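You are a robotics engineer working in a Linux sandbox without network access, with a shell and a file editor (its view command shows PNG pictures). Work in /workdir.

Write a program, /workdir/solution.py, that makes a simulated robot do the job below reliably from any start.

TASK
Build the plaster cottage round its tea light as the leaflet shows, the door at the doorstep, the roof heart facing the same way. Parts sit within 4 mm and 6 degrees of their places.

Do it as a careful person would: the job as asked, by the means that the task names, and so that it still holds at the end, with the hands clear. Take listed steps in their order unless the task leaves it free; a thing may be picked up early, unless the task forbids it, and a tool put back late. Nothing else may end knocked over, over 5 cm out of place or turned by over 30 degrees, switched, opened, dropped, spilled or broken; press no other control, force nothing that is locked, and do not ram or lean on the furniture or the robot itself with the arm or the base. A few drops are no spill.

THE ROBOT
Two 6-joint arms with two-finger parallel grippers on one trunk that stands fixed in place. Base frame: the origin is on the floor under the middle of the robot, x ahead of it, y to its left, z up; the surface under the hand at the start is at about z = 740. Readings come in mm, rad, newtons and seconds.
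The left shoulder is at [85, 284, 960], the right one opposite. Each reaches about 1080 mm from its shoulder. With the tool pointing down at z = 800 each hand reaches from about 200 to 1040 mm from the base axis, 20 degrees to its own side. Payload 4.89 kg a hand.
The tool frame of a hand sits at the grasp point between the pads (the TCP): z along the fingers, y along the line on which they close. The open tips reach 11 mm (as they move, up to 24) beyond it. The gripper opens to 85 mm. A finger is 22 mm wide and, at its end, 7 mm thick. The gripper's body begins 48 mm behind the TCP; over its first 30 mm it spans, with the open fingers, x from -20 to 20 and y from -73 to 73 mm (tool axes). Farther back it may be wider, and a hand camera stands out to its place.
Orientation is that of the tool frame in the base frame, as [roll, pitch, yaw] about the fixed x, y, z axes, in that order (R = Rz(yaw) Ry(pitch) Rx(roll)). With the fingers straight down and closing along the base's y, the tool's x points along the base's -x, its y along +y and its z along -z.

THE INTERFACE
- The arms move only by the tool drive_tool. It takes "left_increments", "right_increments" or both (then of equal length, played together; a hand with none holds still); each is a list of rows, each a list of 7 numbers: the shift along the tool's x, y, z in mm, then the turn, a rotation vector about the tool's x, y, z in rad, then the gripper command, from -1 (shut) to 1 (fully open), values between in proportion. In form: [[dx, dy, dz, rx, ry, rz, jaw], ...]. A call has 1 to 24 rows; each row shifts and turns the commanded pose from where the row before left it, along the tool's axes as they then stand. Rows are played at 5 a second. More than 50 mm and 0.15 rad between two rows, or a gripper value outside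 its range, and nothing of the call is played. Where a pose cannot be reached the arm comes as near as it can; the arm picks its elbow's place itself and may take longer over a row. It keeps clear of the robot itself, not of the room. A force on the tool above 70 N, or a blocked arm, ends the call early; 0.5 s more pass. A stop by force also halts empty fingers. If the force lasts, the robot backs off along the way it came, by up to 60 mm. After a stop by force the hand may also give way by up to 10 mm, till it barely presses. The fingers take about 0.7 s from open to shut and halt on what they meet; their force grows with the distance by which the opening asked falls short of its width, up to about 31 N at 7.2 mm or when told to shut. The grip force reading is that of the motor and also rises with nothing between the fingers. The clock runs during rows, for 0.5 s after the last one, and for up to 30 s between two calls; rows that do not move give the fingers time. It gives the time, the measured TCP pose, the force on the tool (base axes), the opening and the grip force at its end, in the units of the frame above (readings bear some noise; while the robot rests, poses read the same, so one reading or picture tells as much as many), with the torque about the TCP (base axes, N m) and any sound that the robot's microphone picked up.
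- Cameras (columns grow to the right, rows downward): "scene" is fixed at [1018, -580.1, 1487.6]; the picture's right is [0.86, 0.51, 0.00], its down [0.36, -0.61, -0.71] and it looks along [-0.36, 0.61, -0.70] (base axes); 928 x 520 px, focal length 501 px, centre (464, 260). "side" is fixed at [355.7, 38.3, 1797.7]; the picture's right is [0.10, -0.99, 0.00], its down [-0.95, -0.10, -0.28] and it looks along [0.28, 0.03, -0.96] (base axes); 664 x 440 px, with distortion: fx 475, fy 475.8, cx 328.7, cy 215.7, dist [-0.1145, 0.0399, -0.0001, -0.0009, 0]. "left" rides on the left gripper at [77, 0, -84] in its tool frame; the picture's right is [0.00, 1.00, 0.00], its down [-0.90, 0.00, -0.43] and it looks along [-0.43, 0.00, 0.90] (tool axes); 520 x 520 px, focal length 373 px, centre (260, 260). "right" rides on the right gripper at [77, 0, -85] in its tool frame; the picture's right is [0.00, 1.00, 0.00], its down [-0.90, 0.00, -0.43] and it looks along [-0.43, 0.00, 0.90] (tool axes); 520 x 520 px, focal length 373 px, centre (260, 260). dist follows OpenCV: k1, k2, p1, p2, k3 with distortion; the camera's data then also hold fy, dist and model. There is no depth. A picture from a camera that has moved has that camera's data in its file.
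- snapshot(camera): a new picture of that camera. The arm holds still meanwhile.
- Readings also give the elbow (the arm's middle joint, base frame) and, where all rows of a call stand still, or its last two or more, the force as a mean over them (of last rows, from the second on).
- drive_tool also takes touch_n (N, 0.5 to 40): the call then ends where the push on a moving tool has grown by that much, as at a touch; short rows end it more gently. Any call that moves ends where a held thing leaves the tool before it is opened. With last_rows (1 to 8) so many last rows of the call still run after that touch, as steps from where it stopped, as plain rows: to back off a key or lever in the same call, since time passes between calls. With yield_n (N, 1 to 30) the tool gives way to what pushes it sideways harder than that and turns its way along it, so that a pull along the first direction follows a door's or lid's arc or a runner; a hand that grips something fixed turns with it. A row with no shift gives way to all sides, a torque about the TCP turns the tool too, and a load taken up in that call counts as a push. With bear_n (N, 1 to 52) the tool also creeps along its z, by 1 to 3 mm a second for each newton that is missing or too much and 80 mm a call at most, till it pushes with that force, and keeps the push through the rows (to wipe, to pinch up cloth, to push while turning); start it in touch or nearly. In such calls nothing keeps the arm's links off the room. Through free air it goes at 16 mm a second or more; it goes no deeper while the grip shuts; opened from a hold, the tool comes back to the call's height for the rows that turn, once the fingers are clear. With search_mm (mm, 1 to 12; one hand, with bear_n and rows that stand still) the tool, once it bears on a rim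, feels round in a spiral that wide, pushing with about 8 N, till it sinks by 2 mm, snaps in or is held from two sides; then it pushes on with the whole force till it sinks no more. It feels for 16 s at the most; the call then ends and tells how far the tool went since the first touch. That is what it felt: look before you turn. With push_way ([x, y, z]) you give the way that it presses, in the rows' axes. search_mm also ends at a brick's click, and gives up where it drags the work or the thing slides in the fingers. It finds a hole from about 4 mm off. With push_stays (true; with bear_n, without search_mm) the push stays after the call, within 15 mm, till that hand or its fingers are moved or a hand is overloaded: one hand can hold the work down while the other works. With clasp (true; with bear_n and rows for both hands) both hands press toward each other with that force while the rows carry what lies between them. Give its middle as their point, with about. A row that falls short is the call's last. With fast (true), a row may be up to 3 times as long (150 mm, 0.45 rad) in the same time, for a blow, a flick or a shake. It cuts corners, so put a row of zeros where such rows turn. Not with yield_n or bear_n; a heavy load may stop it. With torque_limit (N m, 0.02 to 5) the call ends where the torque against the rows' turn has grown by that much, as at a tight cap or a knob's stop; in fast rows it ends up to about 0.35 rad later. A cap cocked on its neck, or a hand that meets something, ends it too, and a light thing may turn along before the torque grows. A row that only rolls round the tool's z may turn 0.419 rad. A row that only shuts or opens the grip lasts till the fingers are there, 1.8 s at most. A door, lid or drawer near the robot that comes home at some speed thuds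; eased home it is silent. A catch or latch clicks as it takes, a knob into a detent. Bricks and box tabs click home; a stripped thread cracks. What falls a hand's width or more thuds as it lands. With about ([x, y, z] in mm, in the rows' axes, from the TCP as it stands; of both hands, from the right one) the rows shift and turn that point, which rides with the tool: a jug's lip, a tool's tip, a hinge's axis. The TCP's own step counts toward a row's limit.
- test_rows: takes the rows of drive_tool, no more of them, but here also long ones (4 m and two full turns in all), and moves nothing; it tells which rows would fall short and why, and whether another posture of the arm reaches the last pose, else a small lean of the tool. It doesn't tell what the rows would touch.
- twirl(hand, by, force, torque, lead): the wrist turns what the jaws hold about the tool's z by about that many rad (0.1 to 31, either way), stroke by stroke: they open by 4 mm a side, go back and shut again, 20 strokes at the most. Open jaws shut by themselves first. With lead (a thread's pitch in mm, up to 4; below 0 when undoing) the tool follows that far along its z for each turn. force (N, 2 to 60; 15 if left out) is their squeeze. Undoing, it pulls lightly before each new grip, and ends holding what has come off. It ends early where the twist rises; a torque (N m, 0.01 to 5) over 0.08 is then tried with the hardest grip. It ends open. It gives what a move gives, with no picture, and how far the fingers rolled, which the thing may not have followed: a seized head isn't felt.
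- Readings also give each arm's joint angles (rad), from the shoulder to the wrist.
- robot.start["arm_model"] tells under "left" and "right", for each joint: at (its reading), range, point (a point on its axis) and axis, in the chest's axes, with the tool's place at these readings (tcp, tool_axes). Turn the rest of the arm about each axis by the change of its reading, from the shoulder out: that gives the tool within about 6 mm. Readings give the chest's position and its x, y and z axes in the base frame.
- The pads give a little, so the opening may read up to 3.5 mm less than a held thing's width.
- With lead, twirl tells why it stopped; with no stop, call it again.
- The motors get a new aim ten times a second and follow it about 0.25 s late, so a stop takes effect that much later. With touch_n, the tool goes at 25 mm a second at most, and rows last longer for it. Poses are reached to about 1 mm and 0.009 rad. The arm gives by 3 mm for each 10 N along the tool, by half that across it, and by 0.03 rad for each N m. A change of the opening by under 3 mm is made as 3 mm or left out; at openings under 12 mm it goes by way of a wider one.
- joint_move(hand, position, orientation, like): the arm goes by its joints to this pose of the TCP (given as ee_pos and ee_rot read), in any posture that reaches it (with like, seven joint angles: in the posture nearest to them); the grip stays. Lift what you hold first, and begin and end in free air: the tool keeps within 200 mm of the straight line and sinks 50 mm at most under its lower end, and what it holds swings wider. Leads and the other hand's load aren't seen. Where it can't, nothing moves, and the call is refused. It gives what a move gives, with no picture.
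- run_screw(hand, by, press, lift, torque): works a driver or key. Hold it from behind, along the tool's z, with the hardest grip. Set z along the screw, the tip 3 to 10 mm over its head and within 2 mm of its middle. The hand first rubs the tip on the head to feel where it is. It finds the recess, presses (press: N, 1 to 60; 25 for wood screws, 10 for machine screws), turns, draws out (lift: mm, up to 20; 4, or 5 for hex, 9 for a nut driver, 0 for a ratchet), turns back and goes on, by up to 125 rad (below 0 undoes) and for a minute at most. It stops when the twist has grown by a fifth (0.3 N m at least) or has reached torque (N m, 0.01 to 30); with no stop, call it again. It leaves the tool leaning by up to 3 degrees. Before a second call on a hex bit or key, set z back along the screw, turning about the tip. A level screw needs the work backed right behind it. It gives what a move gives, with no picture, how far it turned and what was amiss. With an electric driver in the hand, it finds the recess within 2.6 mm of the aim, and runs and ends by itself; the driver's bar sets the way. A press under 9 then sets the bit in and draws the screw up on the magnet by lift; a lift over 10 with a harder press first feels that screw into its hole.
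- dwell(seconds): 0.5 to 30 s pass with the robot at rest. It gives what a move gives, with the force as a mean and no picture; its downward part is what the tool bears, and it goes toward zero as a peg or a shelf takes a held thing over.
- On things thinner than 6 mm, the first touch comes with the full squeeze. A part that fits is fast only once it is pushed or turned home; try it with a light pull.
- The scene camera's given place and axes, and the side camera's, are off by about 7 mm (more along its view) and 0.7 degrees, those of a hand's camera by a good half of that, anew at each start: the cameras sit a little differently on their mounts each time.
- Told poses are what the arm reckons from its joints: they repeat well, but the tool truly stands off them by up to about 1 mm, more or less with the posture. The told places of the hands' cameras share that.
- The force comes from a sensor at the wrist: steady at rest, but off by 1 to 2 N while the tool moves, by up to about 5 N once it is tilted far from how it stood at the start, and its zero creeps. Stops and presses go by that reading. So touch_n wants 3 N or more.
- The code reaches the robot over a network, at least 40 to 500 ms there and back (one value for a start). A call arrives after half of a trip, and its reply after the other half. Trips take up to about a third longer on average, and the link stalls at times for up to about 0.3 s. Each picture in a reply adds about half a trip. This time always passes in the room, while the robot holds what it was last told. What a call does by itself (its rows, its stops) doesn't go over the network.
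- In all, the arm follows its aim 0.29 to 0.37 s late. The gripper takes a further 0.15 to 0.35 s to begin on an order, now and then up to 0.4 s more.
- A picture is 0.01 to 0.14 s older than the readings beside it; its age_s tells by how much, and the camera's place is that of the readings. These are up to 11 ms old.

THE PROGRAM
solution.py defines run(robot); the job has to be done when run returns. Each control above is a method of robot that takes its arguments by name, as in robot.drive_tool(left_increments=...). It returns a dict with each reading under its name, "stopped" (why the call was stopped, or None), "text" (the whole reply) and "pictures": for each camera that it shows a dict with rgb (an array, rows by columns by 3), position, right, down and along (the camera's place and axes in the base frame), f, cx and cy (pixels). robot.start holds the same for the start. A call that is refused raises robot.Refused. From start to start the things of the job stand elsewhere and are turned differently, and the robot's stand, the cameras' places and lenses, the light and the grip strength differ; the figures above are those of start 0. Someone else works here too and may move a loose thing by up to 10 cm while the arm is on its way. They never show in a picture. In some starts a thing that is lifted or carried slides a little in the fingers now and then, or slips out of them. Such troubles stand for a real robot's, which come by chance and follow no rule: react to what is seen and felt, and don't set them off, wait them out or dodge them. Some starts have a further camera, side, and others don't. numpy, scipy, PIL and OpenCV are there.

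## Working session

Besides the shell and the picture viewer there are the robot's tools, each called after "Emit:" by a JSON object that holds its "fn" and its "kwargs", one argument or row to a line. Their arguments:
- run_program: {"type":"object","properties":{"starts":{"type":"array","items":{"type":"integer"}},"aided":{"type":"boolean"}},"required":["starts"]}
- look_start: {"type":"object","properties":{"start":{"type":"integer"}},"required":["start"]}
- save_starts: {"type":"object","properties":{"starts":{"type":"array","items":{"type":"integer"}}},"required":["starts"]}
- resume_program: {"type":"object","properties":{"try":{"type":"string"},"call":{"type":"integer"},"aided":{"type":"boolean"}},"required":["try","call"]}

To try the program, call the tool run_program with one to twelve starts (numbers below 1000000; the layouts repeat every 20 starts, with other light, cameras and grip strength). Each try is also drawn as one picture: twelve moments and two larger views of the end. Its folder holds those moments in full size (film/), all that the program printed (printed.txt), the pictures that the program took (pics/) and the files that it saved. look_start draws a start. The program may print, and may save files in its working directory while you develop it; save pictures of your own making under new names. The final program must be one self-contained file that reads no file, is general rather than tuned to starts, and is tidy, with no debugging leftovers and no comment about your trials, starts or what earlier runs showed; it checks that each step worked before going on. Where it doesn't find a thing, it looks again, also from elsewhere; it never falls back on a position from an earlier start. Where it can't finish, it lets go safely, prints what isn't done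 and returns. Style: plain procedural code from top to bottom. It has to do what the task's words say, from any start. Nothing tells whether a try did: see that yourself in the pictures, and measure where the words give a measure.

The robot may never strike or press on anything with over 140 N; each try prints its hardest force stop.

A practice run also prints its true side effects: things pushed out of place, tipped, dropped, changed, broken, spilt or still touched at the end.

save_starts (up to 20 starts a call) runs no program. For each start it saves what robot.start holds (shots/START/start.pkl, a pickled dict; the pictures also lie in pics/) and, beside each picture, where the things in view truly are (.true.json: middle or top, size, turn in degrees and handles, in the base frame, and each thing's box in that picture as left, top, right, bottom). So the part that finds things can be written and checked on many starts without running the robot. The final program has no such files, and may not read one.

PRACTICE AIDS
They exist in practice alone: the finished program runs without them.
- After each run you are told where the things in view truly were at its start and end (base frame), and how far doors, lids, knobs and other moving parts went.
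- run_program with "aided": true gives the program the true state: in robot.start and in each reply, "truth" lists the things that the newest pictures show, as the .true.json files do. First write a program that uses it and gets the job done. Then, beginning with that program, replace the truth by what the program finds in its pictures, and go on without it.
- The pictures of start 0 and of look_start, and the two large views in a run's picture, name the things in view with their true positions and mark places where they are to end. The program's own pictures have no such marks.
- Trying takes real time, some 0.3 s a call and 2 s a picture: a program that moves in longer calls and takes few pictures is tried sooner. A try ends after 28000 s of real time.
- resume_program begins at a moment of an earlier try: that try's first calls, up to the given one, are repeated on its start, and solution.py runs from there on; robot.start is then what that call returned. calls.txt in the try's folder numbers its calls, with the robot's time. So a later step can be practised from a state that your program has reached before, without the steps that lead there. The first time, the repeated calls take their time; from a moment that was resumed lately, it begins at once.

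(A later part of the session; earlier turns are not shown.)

```bash
cd /workdir; ls; ls dev src; wc -l src/*.py; cat dev/s3.py; cat dev/mk.sh; cat dev/build.sh
```

```text
dev
pics
runs
shots
solution.py
src
start0
dev:
2_vision_old.py
a1.py
a2.py
a3.py
b1.py
b2.py
ba.py
build.sh
cal3.pkl
cams.py
diag.py
e1.py
e2.py
e3.py
e4.py
e5.py
e6.py
e7.py
e8.py
ev.py
f1.py
f2.py
f3.py
f4.py
f5.py
found0.pkl
found1.pkl
found10.pkl
found11.pkl
found12.pkl
found13.pkl
found14.pkl
found15.pkl
found16.pkl
found17.pkl
found18.pkl
found19.pkl
found2.pkl
found3.pkl
found4.pkl
found5.pkl
found6.pkl
found7.pkl
found8.pkl
found9.pkl
g1.py
g2.py
g3.py
g4.py
g5.py
g6.py
g7.py
h1.py
h2.py
h3.py
h4.py
h5.py
h6.py
holds.pkl
holds2.pkl
i1.py
l1.py
leaf.py
lg.sh
lib0.py
m.png
m2.png
m3.png
mk.sh
mksab.py
mont.py
mv.py
mv2.py
mvc.py
n1.py
n2.py
note.py
o1.txt
o2.txt
p1.py
p2.py
p2a.txt
p2b.txt
p3.py
p4.py
p5.py
p6.py
p7.py
q1.py
q2.py
q3.py
r1.py
r2.py
r5.py
r6.py
r7.py
rect.py
s1.py
s2.py
s3.py
sab.py
scenes0.png
scenes12.png
scenes16.png
scenes4.png
scenes8.png
sol.py
src_021
st.py
sub.py
summ.py
sym.py
t1.py
t2.py
t3.py
tl.py
tr.py
v.py
wrap.py
z.py

src:
1_geometry.py
2_vision.py
3_arm.py
4_find.py
5_survey.py
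6_plan.py
7_handle.py
  259 src/1_geometry.py
  130 src/2_vision.py
  210 src/3_arm.py
  241 src/4_find.py
  187 src/5_survey.py
  198 src/6_plan.py
  320 src/7_handle.py
 1545 total
from tl import *
import sol
E=pickle.load(open('holds2.pkl','rb')); K=int(sys.argv[1]); kinds=sys.argv[2].split(',')
def emph(shape,pose,k):
    rep=np.where((np.abs(shape['tangents']@pose[1,:3])>0.95)&shape['sharp']&~shape['on_rim'],k,1)
    return {**shape,**{n:np.repeat(shape[n],rep,0) for n in ('points','tangents','first','second','sharp')}}
for kind in kinds:
  bad=[];looks=0;err=[];N=0
  for e in E:
    if e['kind']!=kind: continue
    N+=1; hand=e['hand']; LENS[hand]=e['lens']; MOUNT[hand]=e['views'][0]['mount']
    vs=[{**v,'image':v['image'].astype(np.float32)} for v in e['views'][1:]]
    HELD[hand]=dict(shape=emph(SHAPES[kind],e['pose'],K),pose=e['pose']); pose=e['pose']; sigma=AS_GRIPPED
    _,support=fit_in_hand(hand,pose,AS_GRIPPED,vs[:1],False); merit=sl=0
    if support<0.78 or likeliest_slide(hand,vs[:1],[0],[0])[0]>support+0.04:
        looks+=1; _,support=fit_in_hand(hand,pose,AS_GRIPPED,vs,False)
        merit,sl,p=likeliest_slide(hand,vs,range(0,36,5),PITCHES[:7] if np.linalg.norm(e['true'])<8 else PITCHES)
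        if merit>support+0.055 and sl>0.72: pose,sigma=p,AFTER_SLIDE
    if max(support,sl*(sigma is AFTER_SLIDE))<0.6: bad.append(f"{e['run']}:{e['n']} unseen true{e['true'][::2].round()}"); continue
    pose,_=fit_in_hand(hand,pose,sigma,vs,False)
    m=SHAPES[kind]['middle']; d=apply(pose,m)-apply(e['pose'],m); err.append((d-e['true'])[::2])
    if abs(err[-1][0])>1.8 or abs(err[-1][1])>2.8: bad.append(f"{e['run']}:{e['n']} est{d[::2].round()} true{e['true'][::2].round()}")
  print(K,kind,N,'looks',looks,'rms',np.sqrt(np.mean(np.square(err),0)).round(2),len(bad),'; '.join(bad)[:420],flush=True)
#!/bin/sh
cd /workdir; sh dev/build.sh; cat src/[0-9]*.py dev/wrap.py > solution.py; python3 -c "import ast;ast.parse(open('/workdir/solution.py').read())"
#!/bin/sh
cd /workdir; cat src/[0-9]*.py dev/note.py > ${1:-dev/sol.py}
```

```bash
cd /workdir; cat src/1_geometry.py src/2_vision.py
```

```text
"""Builds the plaster cottage round its tea light.

Every thing on the table is known by its shape. The hand cameras find the things by fitting
the edges of those shapes to their pictures. Each part is looked at before it is gripped,
measured again in the fingers above its place, eased home by feel and checked afterwards.
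Lengths are in mm, angles in degrees, poses are 4 x 4 matrices.
"""
import collections
import functools
import itertools

import cv2
import numpy as np
from scipy import ndimage
from scipy.optimize import least_squares
from scipy.spatial import ConvexHull
from scipy.spatial.transform import Rotation

HANDS = ("left", "right")
TABLE = 740.0


# ---------------------------------------------------------------- poses

def shift(x=0.0, y=0.0, z=0.0):
    pose = np.eye(4)
    pose[:3, 3] = x, y, z
    return pose


def turn(axis, degrees):
    i, j = {"x": (1, 2), "y": (2, 0), "z": (0, 1)}[axis]
    c, s = np.cos(np.radians(degrees)), np.sin(np.radians(degrees))
    pose = np.eye(4)
    pose[i, i], pose[i, j], pose[j, i], pose[j, j] = c, -s, s, c
    return pose


def twist(six):
    """The pose of a shift and a rotation vector."""
    pose = shift(*six[:3])
    pose[:3, :3] = Rotation.from_rotvec(six[3:6], degrees=True).as_matrix()
    return pose


def untwist(pose):
    return np.r_[pose[:3, 3], Rotation.from_matrix(pose[:3, :3]).as_rotvec(degrees=True)]


def inverse(pose):
    result = np.eye(4)
    result[:3, :3] = pose[:3, :3].T
    result[:3, 3] = -pose[:3, 3] @ pose[:3, :3]
    return result


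def apply(pose, points):
    return np.asarray(points, float) @ pose[:3, :3].T + pose[:3, 3]


def apart(a, b):
    """The distance and the angle between two poses."""
    cosine = (np.sum(a[:3, :3] * b[:3, :3]) - 1) / 2
    return np.linalg.norm(a[:3, 3] - b[:3, 3]), np.degrees(np.arccos(np.clip(cosine, -1, 1)))


def unit(vectors):
    return vectors / (np.linalg.norm(vectors, axis=-1, keepdims=True) + 1e-12)


DOWN = turn("y", 180)


# ---------------------------------------------------------------- shapes

def box(x0, x1, y0, y1, z0, z1):
    return np.array(list(itertools.product((x0, x1), (y0, y1), (z0, z1))), float)


def ring(radius, z=0.0, x=0.0, y=0.0, count=24):
    angles = np.arange(count) * 2 * np.pi / count
    return np.c_[x + radius * np.cos(angles), y + radius * np.sin(angles), np.full(count, z)]


def lathe(*profile, count=24):
    return np.vstack([ring(radius, z, count=count) for radius, z in profile])


def upright(outline, half):
    """An outline in the x-z plane, extruded to both sides."""
    return np.array([(x, y, z) for x, z in outline for y in (-half, half)], float)


def mirrored(outline):
    return [(-x, z) for x, z in outline[::-1]]


def rounded(half_x, half_y, radius, z0, z1, steps=4):
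    arc = np.linspace(0, np.pi / 2, steps + 1)
    corner = np.c_[half_x - radius * (1 - np.cos(arc)), half_y - radius * (1 - np.sin(arc))]
    return np.array([(sx * x, sy * y, z) for x, y in corner for sx in (-1, 1) for sy in (-1, 1) for z in (z0, z1)])


def openings(outline, half):
    """The rims of an opening through a wall, on both of its faces."""
    return [(np.array([(x, side * half, z) for x, z in outline], float), (0, side, 0)) for side in (-1, 1)]


def make_shape(solids, rims=(), spacing=2.5):
    """A union of convex solids, with points along its edges and along the rims of its openings."""
    planes, edges = [], []
    for number, corners in enumerate(solids):
        hull = ConvexHull(corners)
        faces, face_of = np.unique(hull.equations.round(5), axis=0, return_inverse=True)
        face_of = face_of.ravel()
        planes.append(faces)
        for i, k in itertools.product(range(len(face_of)), range(3)):
            j = hull.neighbors[i, k]
            if j > i and face_of[i] != face_of[j]:
                a, b = corners[np.delete(hull.simplices[i], k)]
                edges.append((a, b, faces[face_of[i], :3], faces[face_of[j], :3], number))
    for loop, normal in rims:
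        edges += [(a, b, normal, normal, -1) for a, b in zip(loop, np.roll(loop, 1, 0))]
    rows = []
    for a, b, first, second, number in edges:
        count = max(1, int(round(np.linalg.norm(b - a) / spacing)))
        rows += [np.r_[a + (b - a) * (k + 0.5) / count, unit(b - a), first, second, number] for k in range(count)]
    rows = np.array(rows)
    corners = np.vstack(solids)
    low, high = corners.min(0), corners.max(0)
    shape = {"planes": np.vstack(planes), "starts": np.cumsum([0] + [len(p) for p in planes[:-1]]),
             "solids": solids, "spacing": spacing, "corners": corners, "middle": (low + high) / 2, "radius": np.linalg.norm(high - low) / 2}
    buried = solid_gaps(shape, rows[:, :3]) < 0.05
    buried &= (rows[:, 12:] != np.arange(len(solids))) & (rows[:, 12:] >= 0)
    rows = rows[~buried.any(1)]
    shape.update(points=rows[:, :3], tangents=rows[:, 3:6], first=rows[:, 6:9], second=rows[:, 9:12],
                 sharp=(rows[:, 12] < 0) | (np.sum(rows[:, 6:9] * rows[:, 9:12], 1) < 0.75),
                 on_rim=rows[:, 12] < 0, probes=np.vstack([rows[:, :3], corners]))
    return shape


def rims_of(shape):
    """The shape with no edges but those of its openings."""
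    return {**shape, **{name: shape[name][shape["on_rim"]] for name in ("points", "tangents", "first", "second", "sharp")}}


def joined(pieces):
    """One shape for fitting, made of a list of (shape, pose)."""
    counts = np.cumsum([0] + [len(shape["planes"]) for shape, _ in pieces])
    whole = {"planes": np.vstack([shape["planes"] @ inverse(pose) for shape, pose in pieces]),
             "starts": np.concatenate([shape["starts"] + count for (shape, _), count in zip(pieces, counts)]),
             "points": np.vstack([apply(pose, shape["points"]) for shape, pose in pieces]),
             "sharp": np.concatenate([shape["sharp"] for shape, _ in pieces])}
    for name in ("tangents", "first", "second"):
        whole[name] = np.vstack([shape[name] @ pose[:3, :3].T for shape, pose in pieces])
    whole["middle"] = whole["points"].mean(0)
    return whole


def solid_gaps(shape, points):
    """How far each point lies outside each solid of the shape (negative inside)."""
    heights = points @ shape["planes"][:, :3].T + shape["planes"][:, 3]
    return np.maximum.reduceat(heights, shape["starts"], axis=1)


def hides(shape, eye, points, grow):
    """For each point, whether the shape, grown by a margin, stands between it and the eye."""
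    a = shape["planes"][:, :3] @ eye + shape["planes"][:, 3] - grow
    b = points @ shape["planes"][:, :3].T + shape["planes"][:, 3] - grow
    crossing = a / (a - b + 1e-12)
    enter = np.where(a > 0, np.where(b > 0, 2.0, crossing), 0.0)
    leave = np.where((a <= 0) & (b > 0), crossing, 1.0)
    return (np.maximum.reduceat(enter, shape["starts"], axis=1)
            < np.minimum.reduceat(leave, shape["starts"], axis=1)).any(1)


def gap(shape, pose, others, limit=25.0):
    """The smallest distance, up to a limit, from a shape to a list of (shape, pose)."""
    middle = apply(pose, shape["middle"])
    for other, other_pose in others:
        if np.linalg.norm(apply(other_pose, other["middle"]) - middle) > shape["radius"] + other["radius"] + limit:
            continue
        relative = inverse(other_pose) @ pose
        for points, target in ((apply(relative, shape["probes"]), other),
                               (apply(inverse(relative), other["probes"]), shape)):
            near = np.all((points > target["corners"].min(0) - limit) & (points < target["corners"].max(0) + limit), 1)
            if near.any():
                limit = min(limit, solid_gaps(target, points[near]).min())
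    return limit


def gable(rims):
    core = [(45, 0), (45, 65.6), (7, 92.1)]
    lug = [(45, 50), (52.2, 55.3), (58.8, 64.6), (52, 69), (48.1, 63.4)]
    wing = [(45, 50), (48.1, 63.4), (45, 65.6)]
    solids = [upright(part, 5) for part in (core + mirrored(core), lug, mirrored(lug), wing, mirrored(wing))]
    return make_shape(solids + [box(-7, 7, -5, 5, 92.1, RIDGE), DOWEL], rims)


def base_shape():
    plate = rounded(72, 78, 20, 0, 20, 5)
    front = np.vstack([plate[plate[:, 1] < 0], box(-72, 72, -58, -50.8, 0, 20)])
    solids = [front, front * (1, -1, 1), box(45.8, 72, -50.8, 50.8, 0, 20), box(-72, -45.8, -50.8, 50.8, 0, 20),
              box(-45.8, 45.8, -50.8, 50.8, 0, FLOOR), box(-34.2, 34.2, -39.2, 39.2, FLOOR, 20),
              DOORSTEP]
    return make_shape(solids, [(ring(20, 20, count=36), (0, 0, 1))], 3.5)


FLOOR, RIDGE = 12.0, 99.1
DOORSTEP = box(-18.8, 18.8, -72, -54, 20, 24.6)
DOWEL = lathe((3, RIDGE), (3, 122.5), (2, 124.5), count=12)
ARCH = [(12 * np.cos(a), 39 + 12 * np.sin(a)) for a in np.linspace(0, np.pi, 9)]
HALF_WINDOW = [(0, 28), (8, 33), (16, 42), (20, 51), (18, 58), (13, 61.5), (7, 61), (0, 56)]
HALF_HEART = [(0, 17.3), (7.2, 21.6), (14.3, 29.9), (17.4, 36.4), (17.9, 40.8), (16.4, 44.9), (13.6, 47.4),
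              (10.3, 47.9), (6.2, 46.4), (0, 42.9)]
PANES = [[(x, z), (x + 12, z), (x + 12, z + 12), (x, z + 12)] for x in (-14.5, 2.5) for z in (22.5, 39.5)]
SHAPES = {
    "base": base_shape(),
    "doorstep": make_shape([DOORSTEP]),
    "light": make_shape([lathe((19, 0), (19, 19), (18, 20), count=32),
                         lathe((3.1, 20), (4.6, 26), (3.1, 32), (0.5, 37.8), count=10)]),
    "door wall": gable(openings([(-12, 12), (12, 12)] + ARCH, 5) + openings(ring(7, count=12)[:, :2] + (0, 71), 5)),
    "heart wall": gable(openings(HALF_WINDOW + mirrored(HALF_WINDOW)[1:-1], 5)),
    "side wall": make_shape([box(-39, 39, -5, 5, 0, 64)], [rim for pane in PANES for rim in openings(pane, 5)]),
    "slab": make_shape([box(-14, 14, -38.5, 38.5, 0, 5), box(-23.85, 23.85, -61.8, 61.8, 5, 11.5),
                        upright([(-16.6, 11.5), (7.1, 28.3), (18.7, 11.5)], 10.9)]),
    "beam": make_shape([rounded(14, 62.1, 5, 0, 13, 3)],
                       [(ring(4.2, z, 0, y, 12), (0, 0, z - 1)) for y in (-45, 45) for z in (0, 13)]),
    "heart": make_shape([lathe((11.5, 0), (11.5, 2.8), (8.2, 14), (5.2, 19)),
                         upright(HALF_HEART, 5.9), upright(mirrored(HALF_HEART), 5.9)], spacing=2),
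    "chimney": make_shape([lathe((11, 0), (9.7, 27)), lathe((12, 27), (12, 32.1))], [(ring(7, 32.1), (0, 0, 1))], 2),
    "rack": make_shape([box(-130, 130, -55, 55, 0, 8)] + [box(-130, 130, y, y + 6, 8, 18) for y in (-47, -29, 23, 41)],
                       spacing=6),
    "mould": make_shape([box(-59, 59, -28, 28, 0, 19)], spacing=4),
    "leaflet": make_shape([upright([(-96.5, 0), (-96.5, 3.5), (47, 265), (96.5, 0)], 210.5)], spacing=6),
    "table": make_shape([box(0, 2000, -2000, 2000, -100, 0)], spacing=4000),
}


def fingertip(width):
    """How far the fingertips reach beyond the TCP at an opening."""
    return np.sqrt(57.15 ** 2 - (width / 2 - 5) ** 2) - 32.4


@functools.lru_cache(maxsize=None)
def gripper(width, camera=True):
    """The hand in its tool frame, with or without its camera."""
    half, tip = width / 2, fingertip(width)
    finger = [box(-11, 11, half, half + 7, tip - 37.5, tip), box(-7.5, 7.5, half + 7, half + 13, tip - 37.5, tip - 6),
              np.vstack([box(-18, 18, half, half + 14, tip - 42, tip - 37.5), box(-20, 20, 6, 21, -86, -70)]),
              np.vstack([box(-14, 14, half + 12, half + 31, tip - 52, tip - 42),
                         box(-14, 14, 40, 64 + width * 0.11, -78, -55)])]
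    body = [np.vstack([box(-15, 15, -22, 22, -60, -48), box(-15, 15, -43, 43, -100, -78)]),
            lathe((38, -100), (40, -240), count=12), box(-56, -30, -18, 18, -122, -82)]
    if camera:
        body.append(np.vstack([box(36, 38, -8, 8, -126, -114), box(66, 101, -15, 15, -116, -82)]))
    return make_shape(finger + [part * (1, -1, 1) for part in finger] + body, spacing=6)


# ---------------------------------------------------------------- fitting shapes to pictures

MOUNT = {hand: np.eye(4) for hand in HANDS}
SPREAD = 0.3  # pixels by which blur may move all outlines outward


def camera_pose(view):
    return view["camera"] @ MOUNT[view["hand"]]


def project(view, points):
    """Pixels of points that are given in the camera's frame."""
    return points[..., :2] / np.maximum(points[..., 2:], 1.0) * view["f"] + view["centre"]


def visible_edges(shape, seat, view, others):
    """Indices and weights of the edge points that the view shows of a shape standing at seat."""
    camera = camera_pose(view)
    eye = apply(inverse(seat), camera[:3, 3])
    towards = unit(eye - shape["points"])
    first, second = np.sum(shape["first"] * towards, 1), np.sum(shape["second"] * towards, 1)
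    outline = first * second < 0
    points = apply(inverse(camera) @ seat, shape["points"])
    pixels = project(view, points)
    inside = (points[:, 2] > 30) & np.all((pixels > 4) & (pixels < np.array(view["image"].shape[1::-1]) - 5), 1)
    index = np.nonzero(inside & (outline | (shape["sharp"] & (first > 0) & (first + second > 0.3))))[0]
    blockers = [(shape, seat, -0.15), (gripper(round(view["width"]), False), view["tool"], 1.0)]
    blockers += [(other, pose, 0.6) for other, pose in others]
    for other, pose, grow in blockers:
        if len(index):
            local = apply(inverse(pose) @ seat, shape["points"][index])
            index = index[~hides(other, apply(inverse(pose), camera[:3, 3]), local, grow)]
    foreshortening = np.linalg.norm(np.cross(shape["tangents"], towards), axis=1)
    return index, (np.where(outline, 1.0, 0.5) * foreshortening)[index]


def in_sight(shape, seat, views, others):
    """Whether the views show enough of a shape's edges to judge by."""
    return sum(visible_edges(shape, seat, view, others)[1].sum() for view in views) > 40


def edge_peaks(view, pixels, normals, span):
    """The strongest picture edges across each pixel: their offsets along the normal and their strengths."""
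    offsets = np.arange(-span - 1, span + 1.1, 0.5)
    profile = 0
    for sideways in (-1.2, 0, 1.2):
        line = (pixels + sideways * normals[:, ::-1] * (1, -1))[:, None] + offsets[:, None] * normals[:, None]
        profile = profile + cv2.remap(view["image"], line.astype(np.float32), None, cv2.INTER_LINEAR,
                                      borderMode=cv2.BORDER_REPLICATE)
    slope = np.linalg.norm(ndimage.gaussian_filter1d(profile / 3, 1.2, axis=1, order=1), axis=2) * 2 / np.sqrt(3)
    before, here, after = slope[:, :-2], slope[:, 1:-1], slope[:, 2:]
    strength = np.where((here > before) & (here >= after) & (here > 2), here / (here + 8), 0)
    where = offsets[1:-1] + np.clip(0.25 * (after - before) / (2 * here - before - after + 1e-6), -0.25, 0.25)
    best = np.argsort(-strength, axis=1)[:, :3 + span // 4]
    return np.take_along_axis(where, best, 1), np.take_along_axis(strength, best, 1)


def edge_motion(shape, index, view, seat, frame):
    """Pixels and normals of edge points, and how they move with the part's six freedoms and with blur."""
    to_camera = inverse(camera_pose(view))
    points = apply(to_camera @ seat, shape["points"][index])
    tangents = shape["tangents"][index] @ (to_camera @ seat)[:3, :3].T
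    slant = points[:, :2] / points[:, 2:]
    normals = unit((tangents[:, :2] - slant * tangents[:, 2:])[:, ::-1] * (1, -1))
    pull = np.c_[normals, -np.sum(normals * slant, 1)] * view["f"] / points[:, 2:]
    axes, pivot = (to_camera @ frame)[:3, :3], (to_camera @ frame)[:3, 3]
    outward = np.sum((shape["first"] + shape["second"])[index] @ (to_camera @ seat)[:3, :3].T * unit(pull), 1)
    return project(view, points), normals, np.c_[pull @ axes, np.radians(np.cross(points - pivot, pull)) @ axes,
                                                 np.clip(2 * outward, -1, 1)]


def settle(motion, where, strength, weights, step, prior, widths):
    """Pulls the edge points onto the picture edges near them; gives the step and each point's agreement."""
    for width in widths:
        share = strength * np.exp(-0.5 * ((where - (motion @ step)[:, None]) / width) ** 2)
        total = share.sum(1) + 1e-9
        pull = 0.4 * weights * total / (total + 0.15)
        step = np.linalg.solve(motion.T @ (motion * pull[:, None]) + np.eye(len(step)),
                               motion.T @ (pull * (share * where).sum(1) / total) - prior)
    return step, np.max(strength * np.exp(-0.5 * (where - (motion @ step)[:, None]) ** 2), axis=1)


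def search(motion, where, strength, weights, span):
    """Tries steps at random over the allowed range; gives the one that puts most points on edges."""
    some = np.linspace(0, len(motion) - 1, min(len(motion), 350)).astype(int)
    motion, where, strength, weights = motion[some], where[some], strength[some], weights[some]
    width = max(1.2, span / 12)
    offsets = np.arange(-span - 1, span + 2)
    table = np.max(strength[:, None] * np.exp(-0.5 * ((offsets[:, None] - where[:, None]) / width) ** 2), axis=2)
    steps = np.random.default_rng(0).uniform(-2, 2, (2500, motion.shape[1]))
    steps[:500] *= np.linspace(0, 0.5, 500)[:, None]
    columns = np.clip(np.rint(steps @ motion.T).astype(int) + span + 1, 0, len(offsets) - 1)
    scores = table[np.arange(len(motion)), columns] @ weights
    tried = [settle(motion, where, strength, weights, step, 0, (width, width, 1.2, 0.8))
             for step in steps[np.argsort(-scores)[:8]]]
    return max(tried, key=lambda t: t[1] @ weights - 0.25 * t[0] @ t[0])[0]


def fit(shape, pose, sigma, views, others=(), frame=None, wide=True):
    """Fits a shape to the edges in the views; gives its pose and the share of its edges that were seen.

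    sigma tells how far the pose may be off along and about the axes of frame (by default,
    level axes at the shape's middle).
    """
    sigma = np.r_[sigma, SPREAD]
    free = sigma > 0
    frame = shift(*apply(pose, shape["middle"])) if frame is None else frame
    local, change, support = inverse(frame) @ pose, np.zeros(7), 0.0
    for passage in range(3 if wide else 2):
        seen, moved = [], frame @ twist(change)
        for view in views:
            index, weights = visible_edges(shape, moved @ local, view, others)
            if len(index):
                seen.append((view, weights, *edge_motion(shape, index, view, moved @ local, moved)))
        if sum(len(s[1]) for s in seen) < 12:
            return pose, 0.0
        weights = np.concatenate([s[1] for s in seen])
        motion = np.vstack([s[4] for s in seen])[:, free] * sigma[free]
        searching = wide and passage == 0
        span = int(np.clip(2.5 * np.percentile(np.linalg.norm(motion, axis=1), 90), 4, 48)) if searching else 4
        where, strength = map(np.vstack, zip(*[edge_peaks(s[0], s[2], s[3], span) for s in seen]))
        where -= np.concatenate([s[4][:, 6:] for s in seen]) * change[6]
        step = search(motion, where, strength, weights, span) if searching else np.zeros(free.sum())
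        step, agreement = settle(motion, where, strength, weights, step, change[free] / sigma[free],
                                 (1.5, 1.2, 1.0, 0.7, 0.7))
        change[free] += step * sigma[free]
        support = np.clip(agreement / 0.3 - 0.5, 0, 1) @ weights / weights.sum()
    return twist(untwist(frame @ twist(change) @ local)), support
```

```bash
cd /workdir; cat src/3_arm.py src/4_find.py
```

```text
# ---------------------------------------------------------------- the arms

STATE = {}
JAW, PIVOT, LENS, HELD = {}, {}, {}, {}
THINGS = []
OPENING, RELEASE, SQUEEZE = 16, 9, 2.6  # the jaws against a part's width: before, after and during a grip
PARKED = {"left": shift(360, 400, 1100) @ DOWN, "right": shift(360, -400, 1100) @ DOWN}
CELL, GRID_CORNER, GRID_SIZE = 3.0, np.array([300.0, -660.0]), (300, 460)
LAYERS = np.r_[np.arange(3, 64, 6), 80, 100, 130, 160, 200, 240, 280]


def other_hand(hand):
    return HANDS[1 - HANDS.index(hand)]


def reading(hand, name):
    return np.array(STATE["reading"][f"{hand}_{name}"], float)


def tool_pose(hand):
    pose = shift(*reading(hand, "ee_pos"))
    pose[:3, :3] = Rotation.from_euler("xyz", reading(hand, "ee_rot")).as_matrix()
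    return pose


def told_camera(picture):
    pose = shift(*picture["position"])
    pose[:3, :3] = Rotation.from_matrix(np.c_[picture["right"], picture["down"], picture["along"]]).as_matrix()
    return pose


def take_view(hand):
    picture = STATE["robot"].snapshot(camera=hand)["pictures"][hand]
    return {"hand": hand, "image": np.asarray(picture["rgb"], np.float32), "f": picture["f"],
            "centre": np.array([picture["cx"], picture["cy"]]) - 0.5, "tool": tool_pose(hand),
            "camera": tool_pose(hand) @ LENS[hand], "width": float(np.clip(reading(hand, "gripper_width"), 0, 85))}


def posture(hand, pose):
    """How far the arm is stretched at a tool pose, its heading, its wrist's roll and points on its links."""
    side, pointing = (1 if hand == "left" else -1), pose[:3, 2]
    wrist = pose[:3, 3] - 242 * pointing
    x, y, _ = wrist - PIVOT[hand]
    heading = np.arctan2(y, x) + side * np.arcsin(134 / max(np.hypot(x, y), 150))
    across = np.array([-np.sin(heading), np.cos(heading), 0])
    link = unit(np.cross(pointing, across))
    roll = np.arctan2(np.cross(link, pose[:3, 0]) @ pointing, -link @ pose[:3, 0])
    end = wrist - 100 * link + side * 134 * across - PIVOT[hand]
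    stretch = np.linalg.norm(end)
    along = min(425, (stretch ** 2 + 425 ** 2 - 392 ** 2) / (2 * stretch))
    elbow = (along * end + np.sqrt(425 ** 2 - along ** 2) * np.cross(end, across)) / stretch
    joints = np.vstack([np.linspace(wrist - 20 * pointing, wrist - 112 * link, 3),
                        wrist - 100 * link + np.outer((55, 110, 165), side * across),
                        PIVOT[hand] + np.linspace(end, elbow, 7)])
    return stretch, np.degrees(heading), np.degrees(roll), joints


def strain(hand, pose):
    """Zero for an easy pose, growing towards the arm's limits, infinite beyond them."""
    stretch, _, roll, _ = posture(hand, pose)
    if not 230 < stretch < 810 or abs(roll) > 163 or pose[2, 2] > -0.3:
        return np.inf
    return max(0, stretch - 750) / 20 + max(0, abs(roll) - 125) / 20


def known(kind):
    return next((thing for thing in THINGS if thing["kind"] == kind), None)


def middle_of(thing):
    return apply(thing["pose"], SHAPES[thing["kind"]]["middle"])


def forget(thing):
    THINGS[:] = [other for other in THINGS if other is not thing]


def solids(*left_out):
    """Shape and pose of each known thing that is not in a hand."""
    left_out += tuple(hold["thing"] for hold in HELD.values())
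    return [(SHAPES[thing["kind"]], thing["pose"]) for thing in THINGS if not any(thing is t for t in left_out)]


def clutter_gap(points):
    """The level distance from points to whatever else stands on or around the table."""
    if STATE["clutter"] is None:
        return np.inf
    i, j = np.clip(np.rint((points[:, :2] - GRID_CORNER) / CELL).astype(int), 0, np.array(GRID_SIZE) - 1).T
    layer = np.clip(np.searchsorted(LAYERS, points[:, 2] - TABLE - 15), 0, len(LAYERS) - 1)
    return STATE["clutter"][layer, i, j].min()


def room(hand, pose, width, others, hold=None, limit=25.0):
    """The clearance, up to a limit, of the arm, the hand and what it holds, even if that should slide down."""
    others = others + [(SHAPES["table"], shift(z=TABLE))]
    joints = posture(hand, pose)[3]
    limit = min([limit, clutter_gap(joints) - 48]
                + [solid_gaps(shape, apply(inverse(seat), joints)).min() - 72 for shape, seat in others])
    others = others + [(gripper(85), PARKED[other_hand(hand)])]
    bodies = [(gripper(round(min(width, 85))), pose)]
    if hold:
        bodies += [(hold["shape"], shift(z=-sag) @ pose @ hold["pose"]) for sag in (hold["sag"], 0)]
    for shape, seat in bodies:
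        limit = gap(shape, seat, others, min(limit, clutter_gap(apply(seat, shape["probes"]))))
    return limit


def between(hand, start, goal, step):
    """Poses from start to goal, at most a step apart, that keep the wrist within its range."""
    ends = []
    for pose in (start, goal):
        _, heading, roll, _ = posture(hand, pose)
        *_, z, w = Rotation.from_matrix((pose @ DOWN)[:3, :3]).as_quat()
        yaw = heading + roll + (np.degrees(2 * np.arctan2(z, w)) - heading - roll + 180) % 360 - 180
        ends.append(np.r_[pose[:3, 3], yaw, untwist(turn("z", -yaw) @ pose @ DOWN)[3:5]])
    change = ends[1] - ends[0]
    count = np.ceil(max(np.linalg.norm(change[:3]) / step, np.linalg.norm(change[3:]) / min(8.0, step / 3), 1))
    return [shift(*v[:3]) @ turn("z", v[3]) @ twist([0, 0, 0, v[4], v[5], 0]) @ DOWN
            for v in np.linspace(*ends, int(count) + 1)[1:]]


def drive(hand, poses, **options):
    """Plays the way from where the tool is along the poses; tells whether all of it was played."""
    rows = []
    for before, after in zip([tool_pose(hand)] + poses, poses):
        row = untwist(inverse(before) @ after)
        rows.append([float(v) for v in (*row[:3], *np.radians(row[3:]), JAW[hand] / 42.5 - 1)])
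    for first in range(0, len(rows), 24):
        try:
            STATE["reading"] = STATE["robot"].drive_tool(**{hand + "_increments": rows[first:first + 24]}, **options)
        except STATE["robot"].Refused as refusal:
            print("A move was refused:", refusal)
            return False
        if STATE["reading"]["stopped"]:
            note("stopped", hand, STATE["reading"]["stopped"], tool_pose(hand)[:3, 3], reading(hand, "force"))  #DEV
            return False
    return True


def set_jaw(hand, width):
    JAW[hand] = float(np.clip(width, 0, 85))
    drive(hand, [tool_pose(hand)] * 3)


def move(hand, goal, step, **options):
    """A straight move that ends at rest."""
    return drive(hand, between(hand, tool_pose(hand), goal, step) + [goal], **options)


def lifted_way(hand, corners, clearance, margin):
    """The way along the corners, raised just as far as it must be to stay clear; None if that fails."""
    way = corners[:1] + [pose for a, b in zip(corners, corners[1:]) for pose in between(hand, a, b, 22)]
    lifts = []
    for pose in way:
        lifts.append(next((lift for lift in range(0, 320, 15) if clearance(shift(z=lift) @ pose) >= margin
                           and (not lifts or strain(hand, shift(z=lift) @ pose) < np.inf)), None))
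        if lifts[-1] is None:
            return None
    lifts = ndimage.maximum_filter1d(lifts, 3)
    lifts = np.max(lifts - 18 * np.abs(np.subtract.outer(range(len(way)), range(len(way)))), axis=1)
    way = [shift(z=lift) @ pose for lift, pose in zip(lifts, way)]
    if any(strain(hand, pose) == np.inf for pose in way[1:]) or any(
            clearance(pose) < margin - 4 for pose, lift in zip(way, lifts) if lift):
        return None
    return between(hand, corners[0], way[0], 20) + way + between(hand, way[-1], corners[-1], 15)


def route(hand, start, goal):
    """A clear way between two poses in free air, or None."""
    clearance = functools.partial(room, hand, width=JAW[hand] + SQUEEZE, others=solids(), hold=HELD.get(hand))
    margin = max(2, min(22, clearance(start), clearance(goal)) - 1)
    if clearance(goal) < 0.5:
        return None
    halfway = between(hand, start, goal, 10)
    halfway = halfway[len(halfway) // 2]
    detours = ([], [shift(x=-120) @ halfway], [shift(y=-100 * np.sign(halfway[1, 3])) @ halfway],
               [shift(x=-120, z=20) @ start], [shift(x=-120, z=20) @ goal],
               [shift(x=-200, z=60) @ start, shift(x=-200, z=60) @ goal])
    for least, via in itertools.product((margin, min(margin, 7)), detours):
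        way = lifted_way(hand, [start] + via + [goal], clearance, least)
        if way:
            return way
    return None


def travel(hand, goal):
    """Takes the hand to a pose in free air, with the other hand out of the way; tells whether it arrived."""
    idle = other_hand(hand)
    for mover, target in ((idle, PARKED[idle]), (hand, goal)):
        for _ in range(2):
            if max(apart(tool_pose(mover), target)) > 3:
                way = route(mover, tool_pose(mover), target)
                if way is None or not drive(mover, way + [target]):
                    note("no way" if way is None else "way stopped", mover, target[:3, 3])  #DEV
                    return False
    return max(apart(tool_pose(hand), goal)) < 4


def wake(robot):
    """Raises both hands to a safe height and notes how the arms and their cameras are laid out."""
    STATE.update({"robot": robot, "reading": robot.start, "clutter": None, "last seen": []})
    THINGS.clear()
    HELD.clear()
    for hand in HANDS:
        JAW[hand], MOUNT[hand] = 85.0, np.eye(4)
        PIVOT[hand] = np.add(robot.start["chest position"], robot.start["arm_model"][hand]["point"][0])
        LENS[hand] = inverse(tool_pose(hand)) @ told_camera(robot.start["pictures"][hand])
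        move(hand, shift(z=TABLE + 360 - tool_pose(hand)[2, 3]) @ tool_pose(hand), 40)


# ---------------------------------------------------------------- finding things

def bare_table(view):
    """One where the view shows the table's teal top, else zero."""
    logs = np.log(cv2.GaussianBlur(view["image"], (0, 0), 0.8) + 6)
    tint, brightness = logs[..., 1:] - logs[..., :1], logs.mean(2)
    teal = (tint.min(2) > 0.2) & (brightness > 3.9)
    if teal.sum() < 500:
        return np.zeros(teal.shape, np.float32)
    typical = np.median(tint[teal], axis=0)
    along, across = (tint @ way / (typical @ typical) for way in (typical, typical[::-1] * (1, -1)))
    bare = (along > 0.55) & (along < 1.3) & (np.abs(across) < 0.14) & (brightness > np.median(brightness[teal]) - 1)
    bare = cv2.morphologyEx(bare.astype(np.float32), cv2.MORPH_OPEN, np.ones((5, 5)))
    return cv2.morphologyEx(bare, cv2.MORPH_CLOSE, np.ones((5, 5)))


def cast(view, picture, corner, cell, size, heights):
    """What a picture shows along the view's line of sight to each cell of a grid (layer, x, y)."""
    camera, grid = camera_pose(view), np.zeros((len(heights), *size, *picture.shape[2:]), np.float32)
    lens = np.c_[np.eye(3)[:, :2] * view["f"], np.r_[view["centre"], 1]] @ inverse(camera)[:3]
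    for layer in np.nonzero(heights < camera[2, 3] - 30)[0]:
        cells = np.c_[(0, cell, 0, 0), (cell, 0, 0, 0), (*corner, heights[layer], 1)]
        grid[layer] = cv2.warpPerspective(picture, lens @ cells, size[::-1],
                                          flags=cv2.WARP_INVERSE_MAP | cv2.INTER_LINEAR)
    return grid


def carve(views):
    """A grid over the table: one where something may be, falling to zero where views see the table through it."""
    return np.exp(-sum(cast(view, bare_table(view), GRID_CORNER, CELL, GRID_SIZE, TABLE + LAYERS)
                       for view in views) ** 2)


SLOTS = [shift(x, y, 8) for x in (-66, 66) for y in (-35, 35)]
TURNS = {"base": 360, "leaflet": 360, "slab": 360, "light": 1, "chimney": 1}


def footprint(kind, pose):
    """The outline on the table of a thing's lower part, or of all of it if it does not stand upright."""
    corners = SHAPES[kind]["corners"]
    low = apply(pose, corners[(corners[:, 2] < 13.5) | (pose[2, 2] < 0.9)])[:, :2]
    return low[ConvexHull(low).vertices]


def stamp(outline, size):
    """A polygon, given in cells, as a grid of zeros and ones."""
    grid = np.zeros(size, np.uint8)
    return cv2.fillConvexPoly(grid, np.rint(outline[:, ::-1] * 16).astype(np.int32), 1, cv2.LINE_8, 4)


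def covered(things, margin):
    """The cells that lie within a margin of these things' footprints."""
    cells = np.zeros(GRID_SIZE, np.uint8)
    for thing in things:
        cells |= stamp((footprint(thing["kind"], thing["pose"]) - GRID_CORNER) / CELL, GRID_SIZE)
    return cv2.distanceTransform(1 - cells, cv2.DIST_L2, 5) <= margin / CELL


def footprint_matches(kind, floor, count):
    """Poses at which a thing's footprint matches the map of the table best."""
    reach = np.linalg.norm(footprint(kind, np.eye(4)), axis=1).max()
    half = int(reach / CELL) + 5
    yaws = np.arange(0, TURNS.get(kind, 180), np.clip(300 // reach, 3, 10))
    scores = []
    for yaw in yaws:
        inside = stamp(footprint(kind, turn("z", yaw)) / CELL + half, (2 * half + 1,) * 2)
        around = cv2.dilate(inside, cv2.getStructuringElement(cv2.MORPH_ELLIPSE, (7, 7))) - inside
        scores.append(cv2.filter2D(floor, -1, inside / inside.sum() - around / around.sum(),
                                   borderType=cv2.BORDER_REPLICATE))
    scores, poses = np.array(scores), []
    best = scores.max(0)
    for _ in range(count):
        i, j = np.unravel_index(best.argmax(), best.shape)
        if best[i, j] < 0.3:
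            break
        here = scores[:, i, j] - best[i, j]
        while here.max() > -0.25:
            yaw = yaws[here.argmax()]
            poses.append(shift(*GRID_CORNER + CELL * np.array([i, j]), TABLE) @ turn("z", yaw))
            here[np.abs((yaws - yaw + 180) % 360 - 180) < 20] = -1
        cv2.circle(best, (int(j), int(i)), half // 2 + 2, 0, -1)
    return poses


def clues(view, kind):
    """Three maps of a view: nearness to edges that no known thing explains, background, and all but the hand."""
    grey, things = cv2.GaussianBlur(view["image"].mean(2), (0, 0), 1.0), solids()
    edges = cv2.Canny(*(np.int16(16 * cv2.Sobel(grey, -1, k, 1 - k)) for k in (1, 0)), 200, 400, L2gradient=True)
    for shape, pose in things:
        index, _ = visible_edges(shape, pose, view, [other for other in things if other[1] is not pose])
        for end in (-1, 0, 1):
            points = shape["points"][index] + end * shape["spacing"] / 3 * shape["tangents"][index]
            for pixel in np.rint(project(view, apply(inverse(camera_pose(view)) @ pose, points))).astype(int):
                cv2.circle(edges, pixel.tolist(), 3, 0, -1)
    clear = np.ones(grey.shape, np.float32)
    for corners in gripper(round(view["width"]), False)["solids"][:8]:
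        pixels = project(view, apply(inverse(camera_pose(view)) @ view["tool"], corners))
        cv2.fillConvexPoly(clear, cv2.convexHull(np.clip(pixels, -2000, 2000).astype(np.int32)), 0)
    clear = cv2.erode(clear, np.ones((9, 9)))
    red, _, blue = cv2.split(cv2.GaussianBlur(view["image"], (0, 0), 1.5) + 6)
    background = np.maximum(bare_table(view), (blue < 0.72 * red) & (kind != "light")) * clear
    edges[cv2.erode(background, np.ones((7, 7))) > 0] = 0
    near = np.exp(-0.5 * (cv2.distanceTransform(255 - edges, cv2.DIST_L2, 5) / 2.5) ** 2)
    return np.dstack([(near - cv2.GaussianBlur(near, (0, 0), 12)) * clear, background, clear])


def evidence(kind, views, corner, cell, size):
    """Grids (x, y, z) of how well the views agree on an unexplained edge, and of where no part can be."""
    heights = corner[2] + cell * np.arange(size[2])
    sums = sum(cast(view, clues(view, kind), corner[:2], cell, size[:2], heights) for view in views).transpose(3, 1, 2, 0)
    cells = corner + cell * np.indices(size).transpose(1, 2, 3, 0)
    barred = np.maximum(1 - np.exp(-sums[1] ** 2), cells[..., 2] < TABLE)
    for shape, pose in solids():
        corners = apply(pose, shape["corners"])
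        near = np.all((cells > corners.min(0)) & (cells < corners.max(0)), 3)
        barred[near] += solid_gaps(shape, apply(inverse(pose), cells[near])).min(1, initial=0) < 0
    return sums[0] / (sums[2] + 2), barred


def tumbled_matches(kind, near, views, count=8):
    """Poses, in any attitude, at which a part's edges match what the views show round a point."""
    shape, random, cell, size = SHAPES[kind], np.random.default_rng(len(views)), 2.0, (160, 160, 84)
    corner = np.r_[near[:2] - 160, TABLE - 8]
    edges, barred = evidence(kind, views, corner, cell, size)
    points = (shape["points"][random.permutation(len(shape["points"]))[:120]] - shape["middle"]) / cell

    def scores(grid, places, turns):
        total, matrices = 0, turns.as_matrix()
        for some in np.array_split(points, 1 + len(places) // 20000):
            cells = np.rint(matrices @ some.T + places[..., None]).astype(int).transpose(1, 0, 2)
            total += grid.ravel()[np.ravel_multi_index(cells, size, mode="clip")].sum(1)
        return total

    seeds = 200000
    turns = (Rotation.from_rotvec(random.normal(0, 0.5, (seeds, 3)) * random.random((seeds, 1)) ** 2)
             * Rotation.from_rotvec(random.uniform(0, 2 * np.pi, (seeds, 1)) * (0, 0, 1))
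             * Rotation.create_group("O")[random.integers(24, size=seeds)])
    lowest = (points[ConvexHull(points).vertices] @ turns.as_matrix()[:, 2].T).min(0)
    places = np.c_[random.normal(80, 24, (seeds, 2)), 4 - lowest + 55 * random.random(seeds) ** 4]
    for blur, kept in ((3.0, 1500), (2.0, 500), (1.0, 200), (0.5, 100)):
        grid = ndimage.gaussian_filter(edges - 0.3 * ndimage.minimum_filter(barred, int(3 * blur + 2)), blur)
        grid[[0, -1]] = grid[:, [0, -1]] = grid[..., [0, -1]] = -0.3
        best = scores(grid, places, turns)
        chosen = np.argsort(-best)[:kept]
        best, places, turns = best[chosen], places[chosen], turns[chosen]
        for _ in range(80):
            stride = blur * random.random((kept, 1))
            shifted = places + stride * random.normal(size=(kept, 3))
            turned = Rotation.from_rotvec(stride * random.normal(size=(kept, 3)) * 3 / shape["radius"]) * turns
            tried = scores(grid, shifted, turned)
            better = (tried > best)[:, None]
            best, places = np.maximum(best, tried), np.where(better, shifted, places)
            turns = Rotation.from_quat(np.where(better, turned.as_quat(), turns.as_quat()))
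    poses = []
    for k in np.argsort(-best):
        pose = twist(np.r_[corner + cell * places[k], turns[k].as_rotvec(degrees=True)])
        if len(poses) < count and all(max(np.divide(apart(pose, other), (5, 12))) > 1 for other in poses):
            poses.append(pose)
    flips = [np.eye(4)] + [turn(axis, 180) for axis in "xy"]
    return [pose @ flip @ shift(*-shape["middle"]) for pose in poses for flip in flips]


def recognise(kind, pose, sigma, views, others):
    """Fits a kind of thing; a gable gets no support where the views show the other gable's openings."""
    pose, support = fit(SHAPES[kind], pose, sigma, views, others)
    if kind in GABLES and support > 0.4:
        rims = {wall: fit(rims_of(SHAPES[wall]), pose, (0.3, 0.3, 0.3, 0.2, 0.2, 0.2), views, others, wide=False)[1]
                for wall in GABLES}
        if max(rims.values()) > rims[kind] + 0.1:
            return pose, 0.0
    return pose, support


def adopt(guesses, wanted, views, sigma, least):
    """Fits the guesses, each a kind and a pose, and adds the best of the wanted kinds to the known things."""
    others, wanted = solids(), list(wanted)
    fits = [(kind, *recognise(kind, pose, sigma, views, others)) for kind, pose in guesses]
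    taken = []
    for kind, pose, support in sorted(fits, key=lambda f: -f[2]):
        middle = apply(pose, SHAPES[kind]["middle"])
        clash = any(solid_gaps(shape, apply(inverse(seat), [middle])).min() < 1 for shape, seat in taken + others)
        if (kind in wanted and support > least and not clash and gap(SHAPES[kind], pose, taken) > -2.5
                and in_sight(SHAPES[kind], pose, views, others)):
            wanted.remove(kind)
            taken.append((SHAPES[kind], pose))
            THINGS.append({"kind": kind, "pose": pose, "support": support})
    return wanted


def find_on_table(wanted, floor, views, least):
    """Looks for the wanted kinds where the table is not yet accounted for; gives those that it missed."""
    floor = np.where(covered(THINGS, 3), 0, floor).astype(np.float32)
    guesses = [(kind, pose) for kind in sorted(set(wanted))
               for pose in footprint_matches(kind, floor, wanted.count(kind) + 2)]
    return adopt(guesses, wanted, views, (3.5, 3.5, 0, 0, 0, 4), least)


def rack_slots():
    return [known("rack")["pose"] @ slot for slot in SLOTS] if known("rack") else []


def find_in_rack(wanted, views):
    """Looks for the wanted walls in the rack's slots; gives those that it missed."""
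    guesses = [(kind, slot) for kind in sorted(set(wanted)) for slot in rack_slots()]
    return adopt(guesses, wanted, views, (3, 3, 0, 0, 0, 2), 0.75)


def map_clutter(full):
    """Notes, layer by layer, how far each cell is from whatever the known things do not account for."""
    free = full[0] < 0.6
    beyond_edge = np.maximum.accumulate(free, axis=0) | ~free.any(0)
    unknown = ndimage.binary_opening(~free & beyond_edge & ~covered(THINGS, 15), np.ones((5, 5)))
    walls = (np.logical_and.accumulate(~free[::-1], axis=0)[::-1] & free.any(0)
             | np.logical_and.accumulate(~free[:, ::-1], axis=1)[:, ::-1] & free.any(1)[:, None])
    columns = np.logical_and.accumulate((full >= 0.6) & unknown & (walls | (LAYERS <= 130)[:, None, None]), axis=0)
    STATE["clutter"] = np.minimum(
        [cv2.distanceTransform(np.uint8(~layer), cv2.DIST_L2, 5) for layer in columns], 200) * CELL


def calibrate(hand, views):
    """Works out how the camera sits on this hand from its views of the cottage base."""
    base, shape, sightings = known("base"), SHAPES["base"], []
    for view in views:
        if view["hand"] == hand and len(visible_edges(shape, base["pose"], view, solids(base))[0]) > 150:
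            pose, support = fit(shape, base["pose"], (5, 5, 3, 0.6, 0.6, 1.5), [view], solids(base))
            pose, support = fit(shape, pose, (3, 3, 3, 2, 2, 2), [view], solids(base), wide=False)
            points = shape["points"][visible_edges(shape, pose, view, solids(base))[0][::8]]
            if support > 0.65:
                sightings.append((view, points, project(view, apply(inverse(camera_pose(view)) @ pose, points))))

    def misfit(values):
        seat = base["pose"] @ shift(*values[6:8]) @ turn("z", values[8])
        errors = [(project(view, apply(inverse(view["camera"] @ twist(values)) @ seat, points)) - pixels).ravel()
                  for view, points, pixels in sightings]
        return np.concatenate(errors + [values / (4, 4, 4, 0.4, 0.4, 0.4, 20, 20, 5)])

    result = least_squares(misfit, np.zeros(9), loss="soft_l1")
    note("calibrate", hand, len(sightings), result.x, np.std(result.fun))  #DEV
    MOUNT[hand] = twist(result.x)
    base["pose"] = base["pose"] @ shift(*result.x[6:8]) @ turn("z", result.x[8])
    return len(sightings)
```

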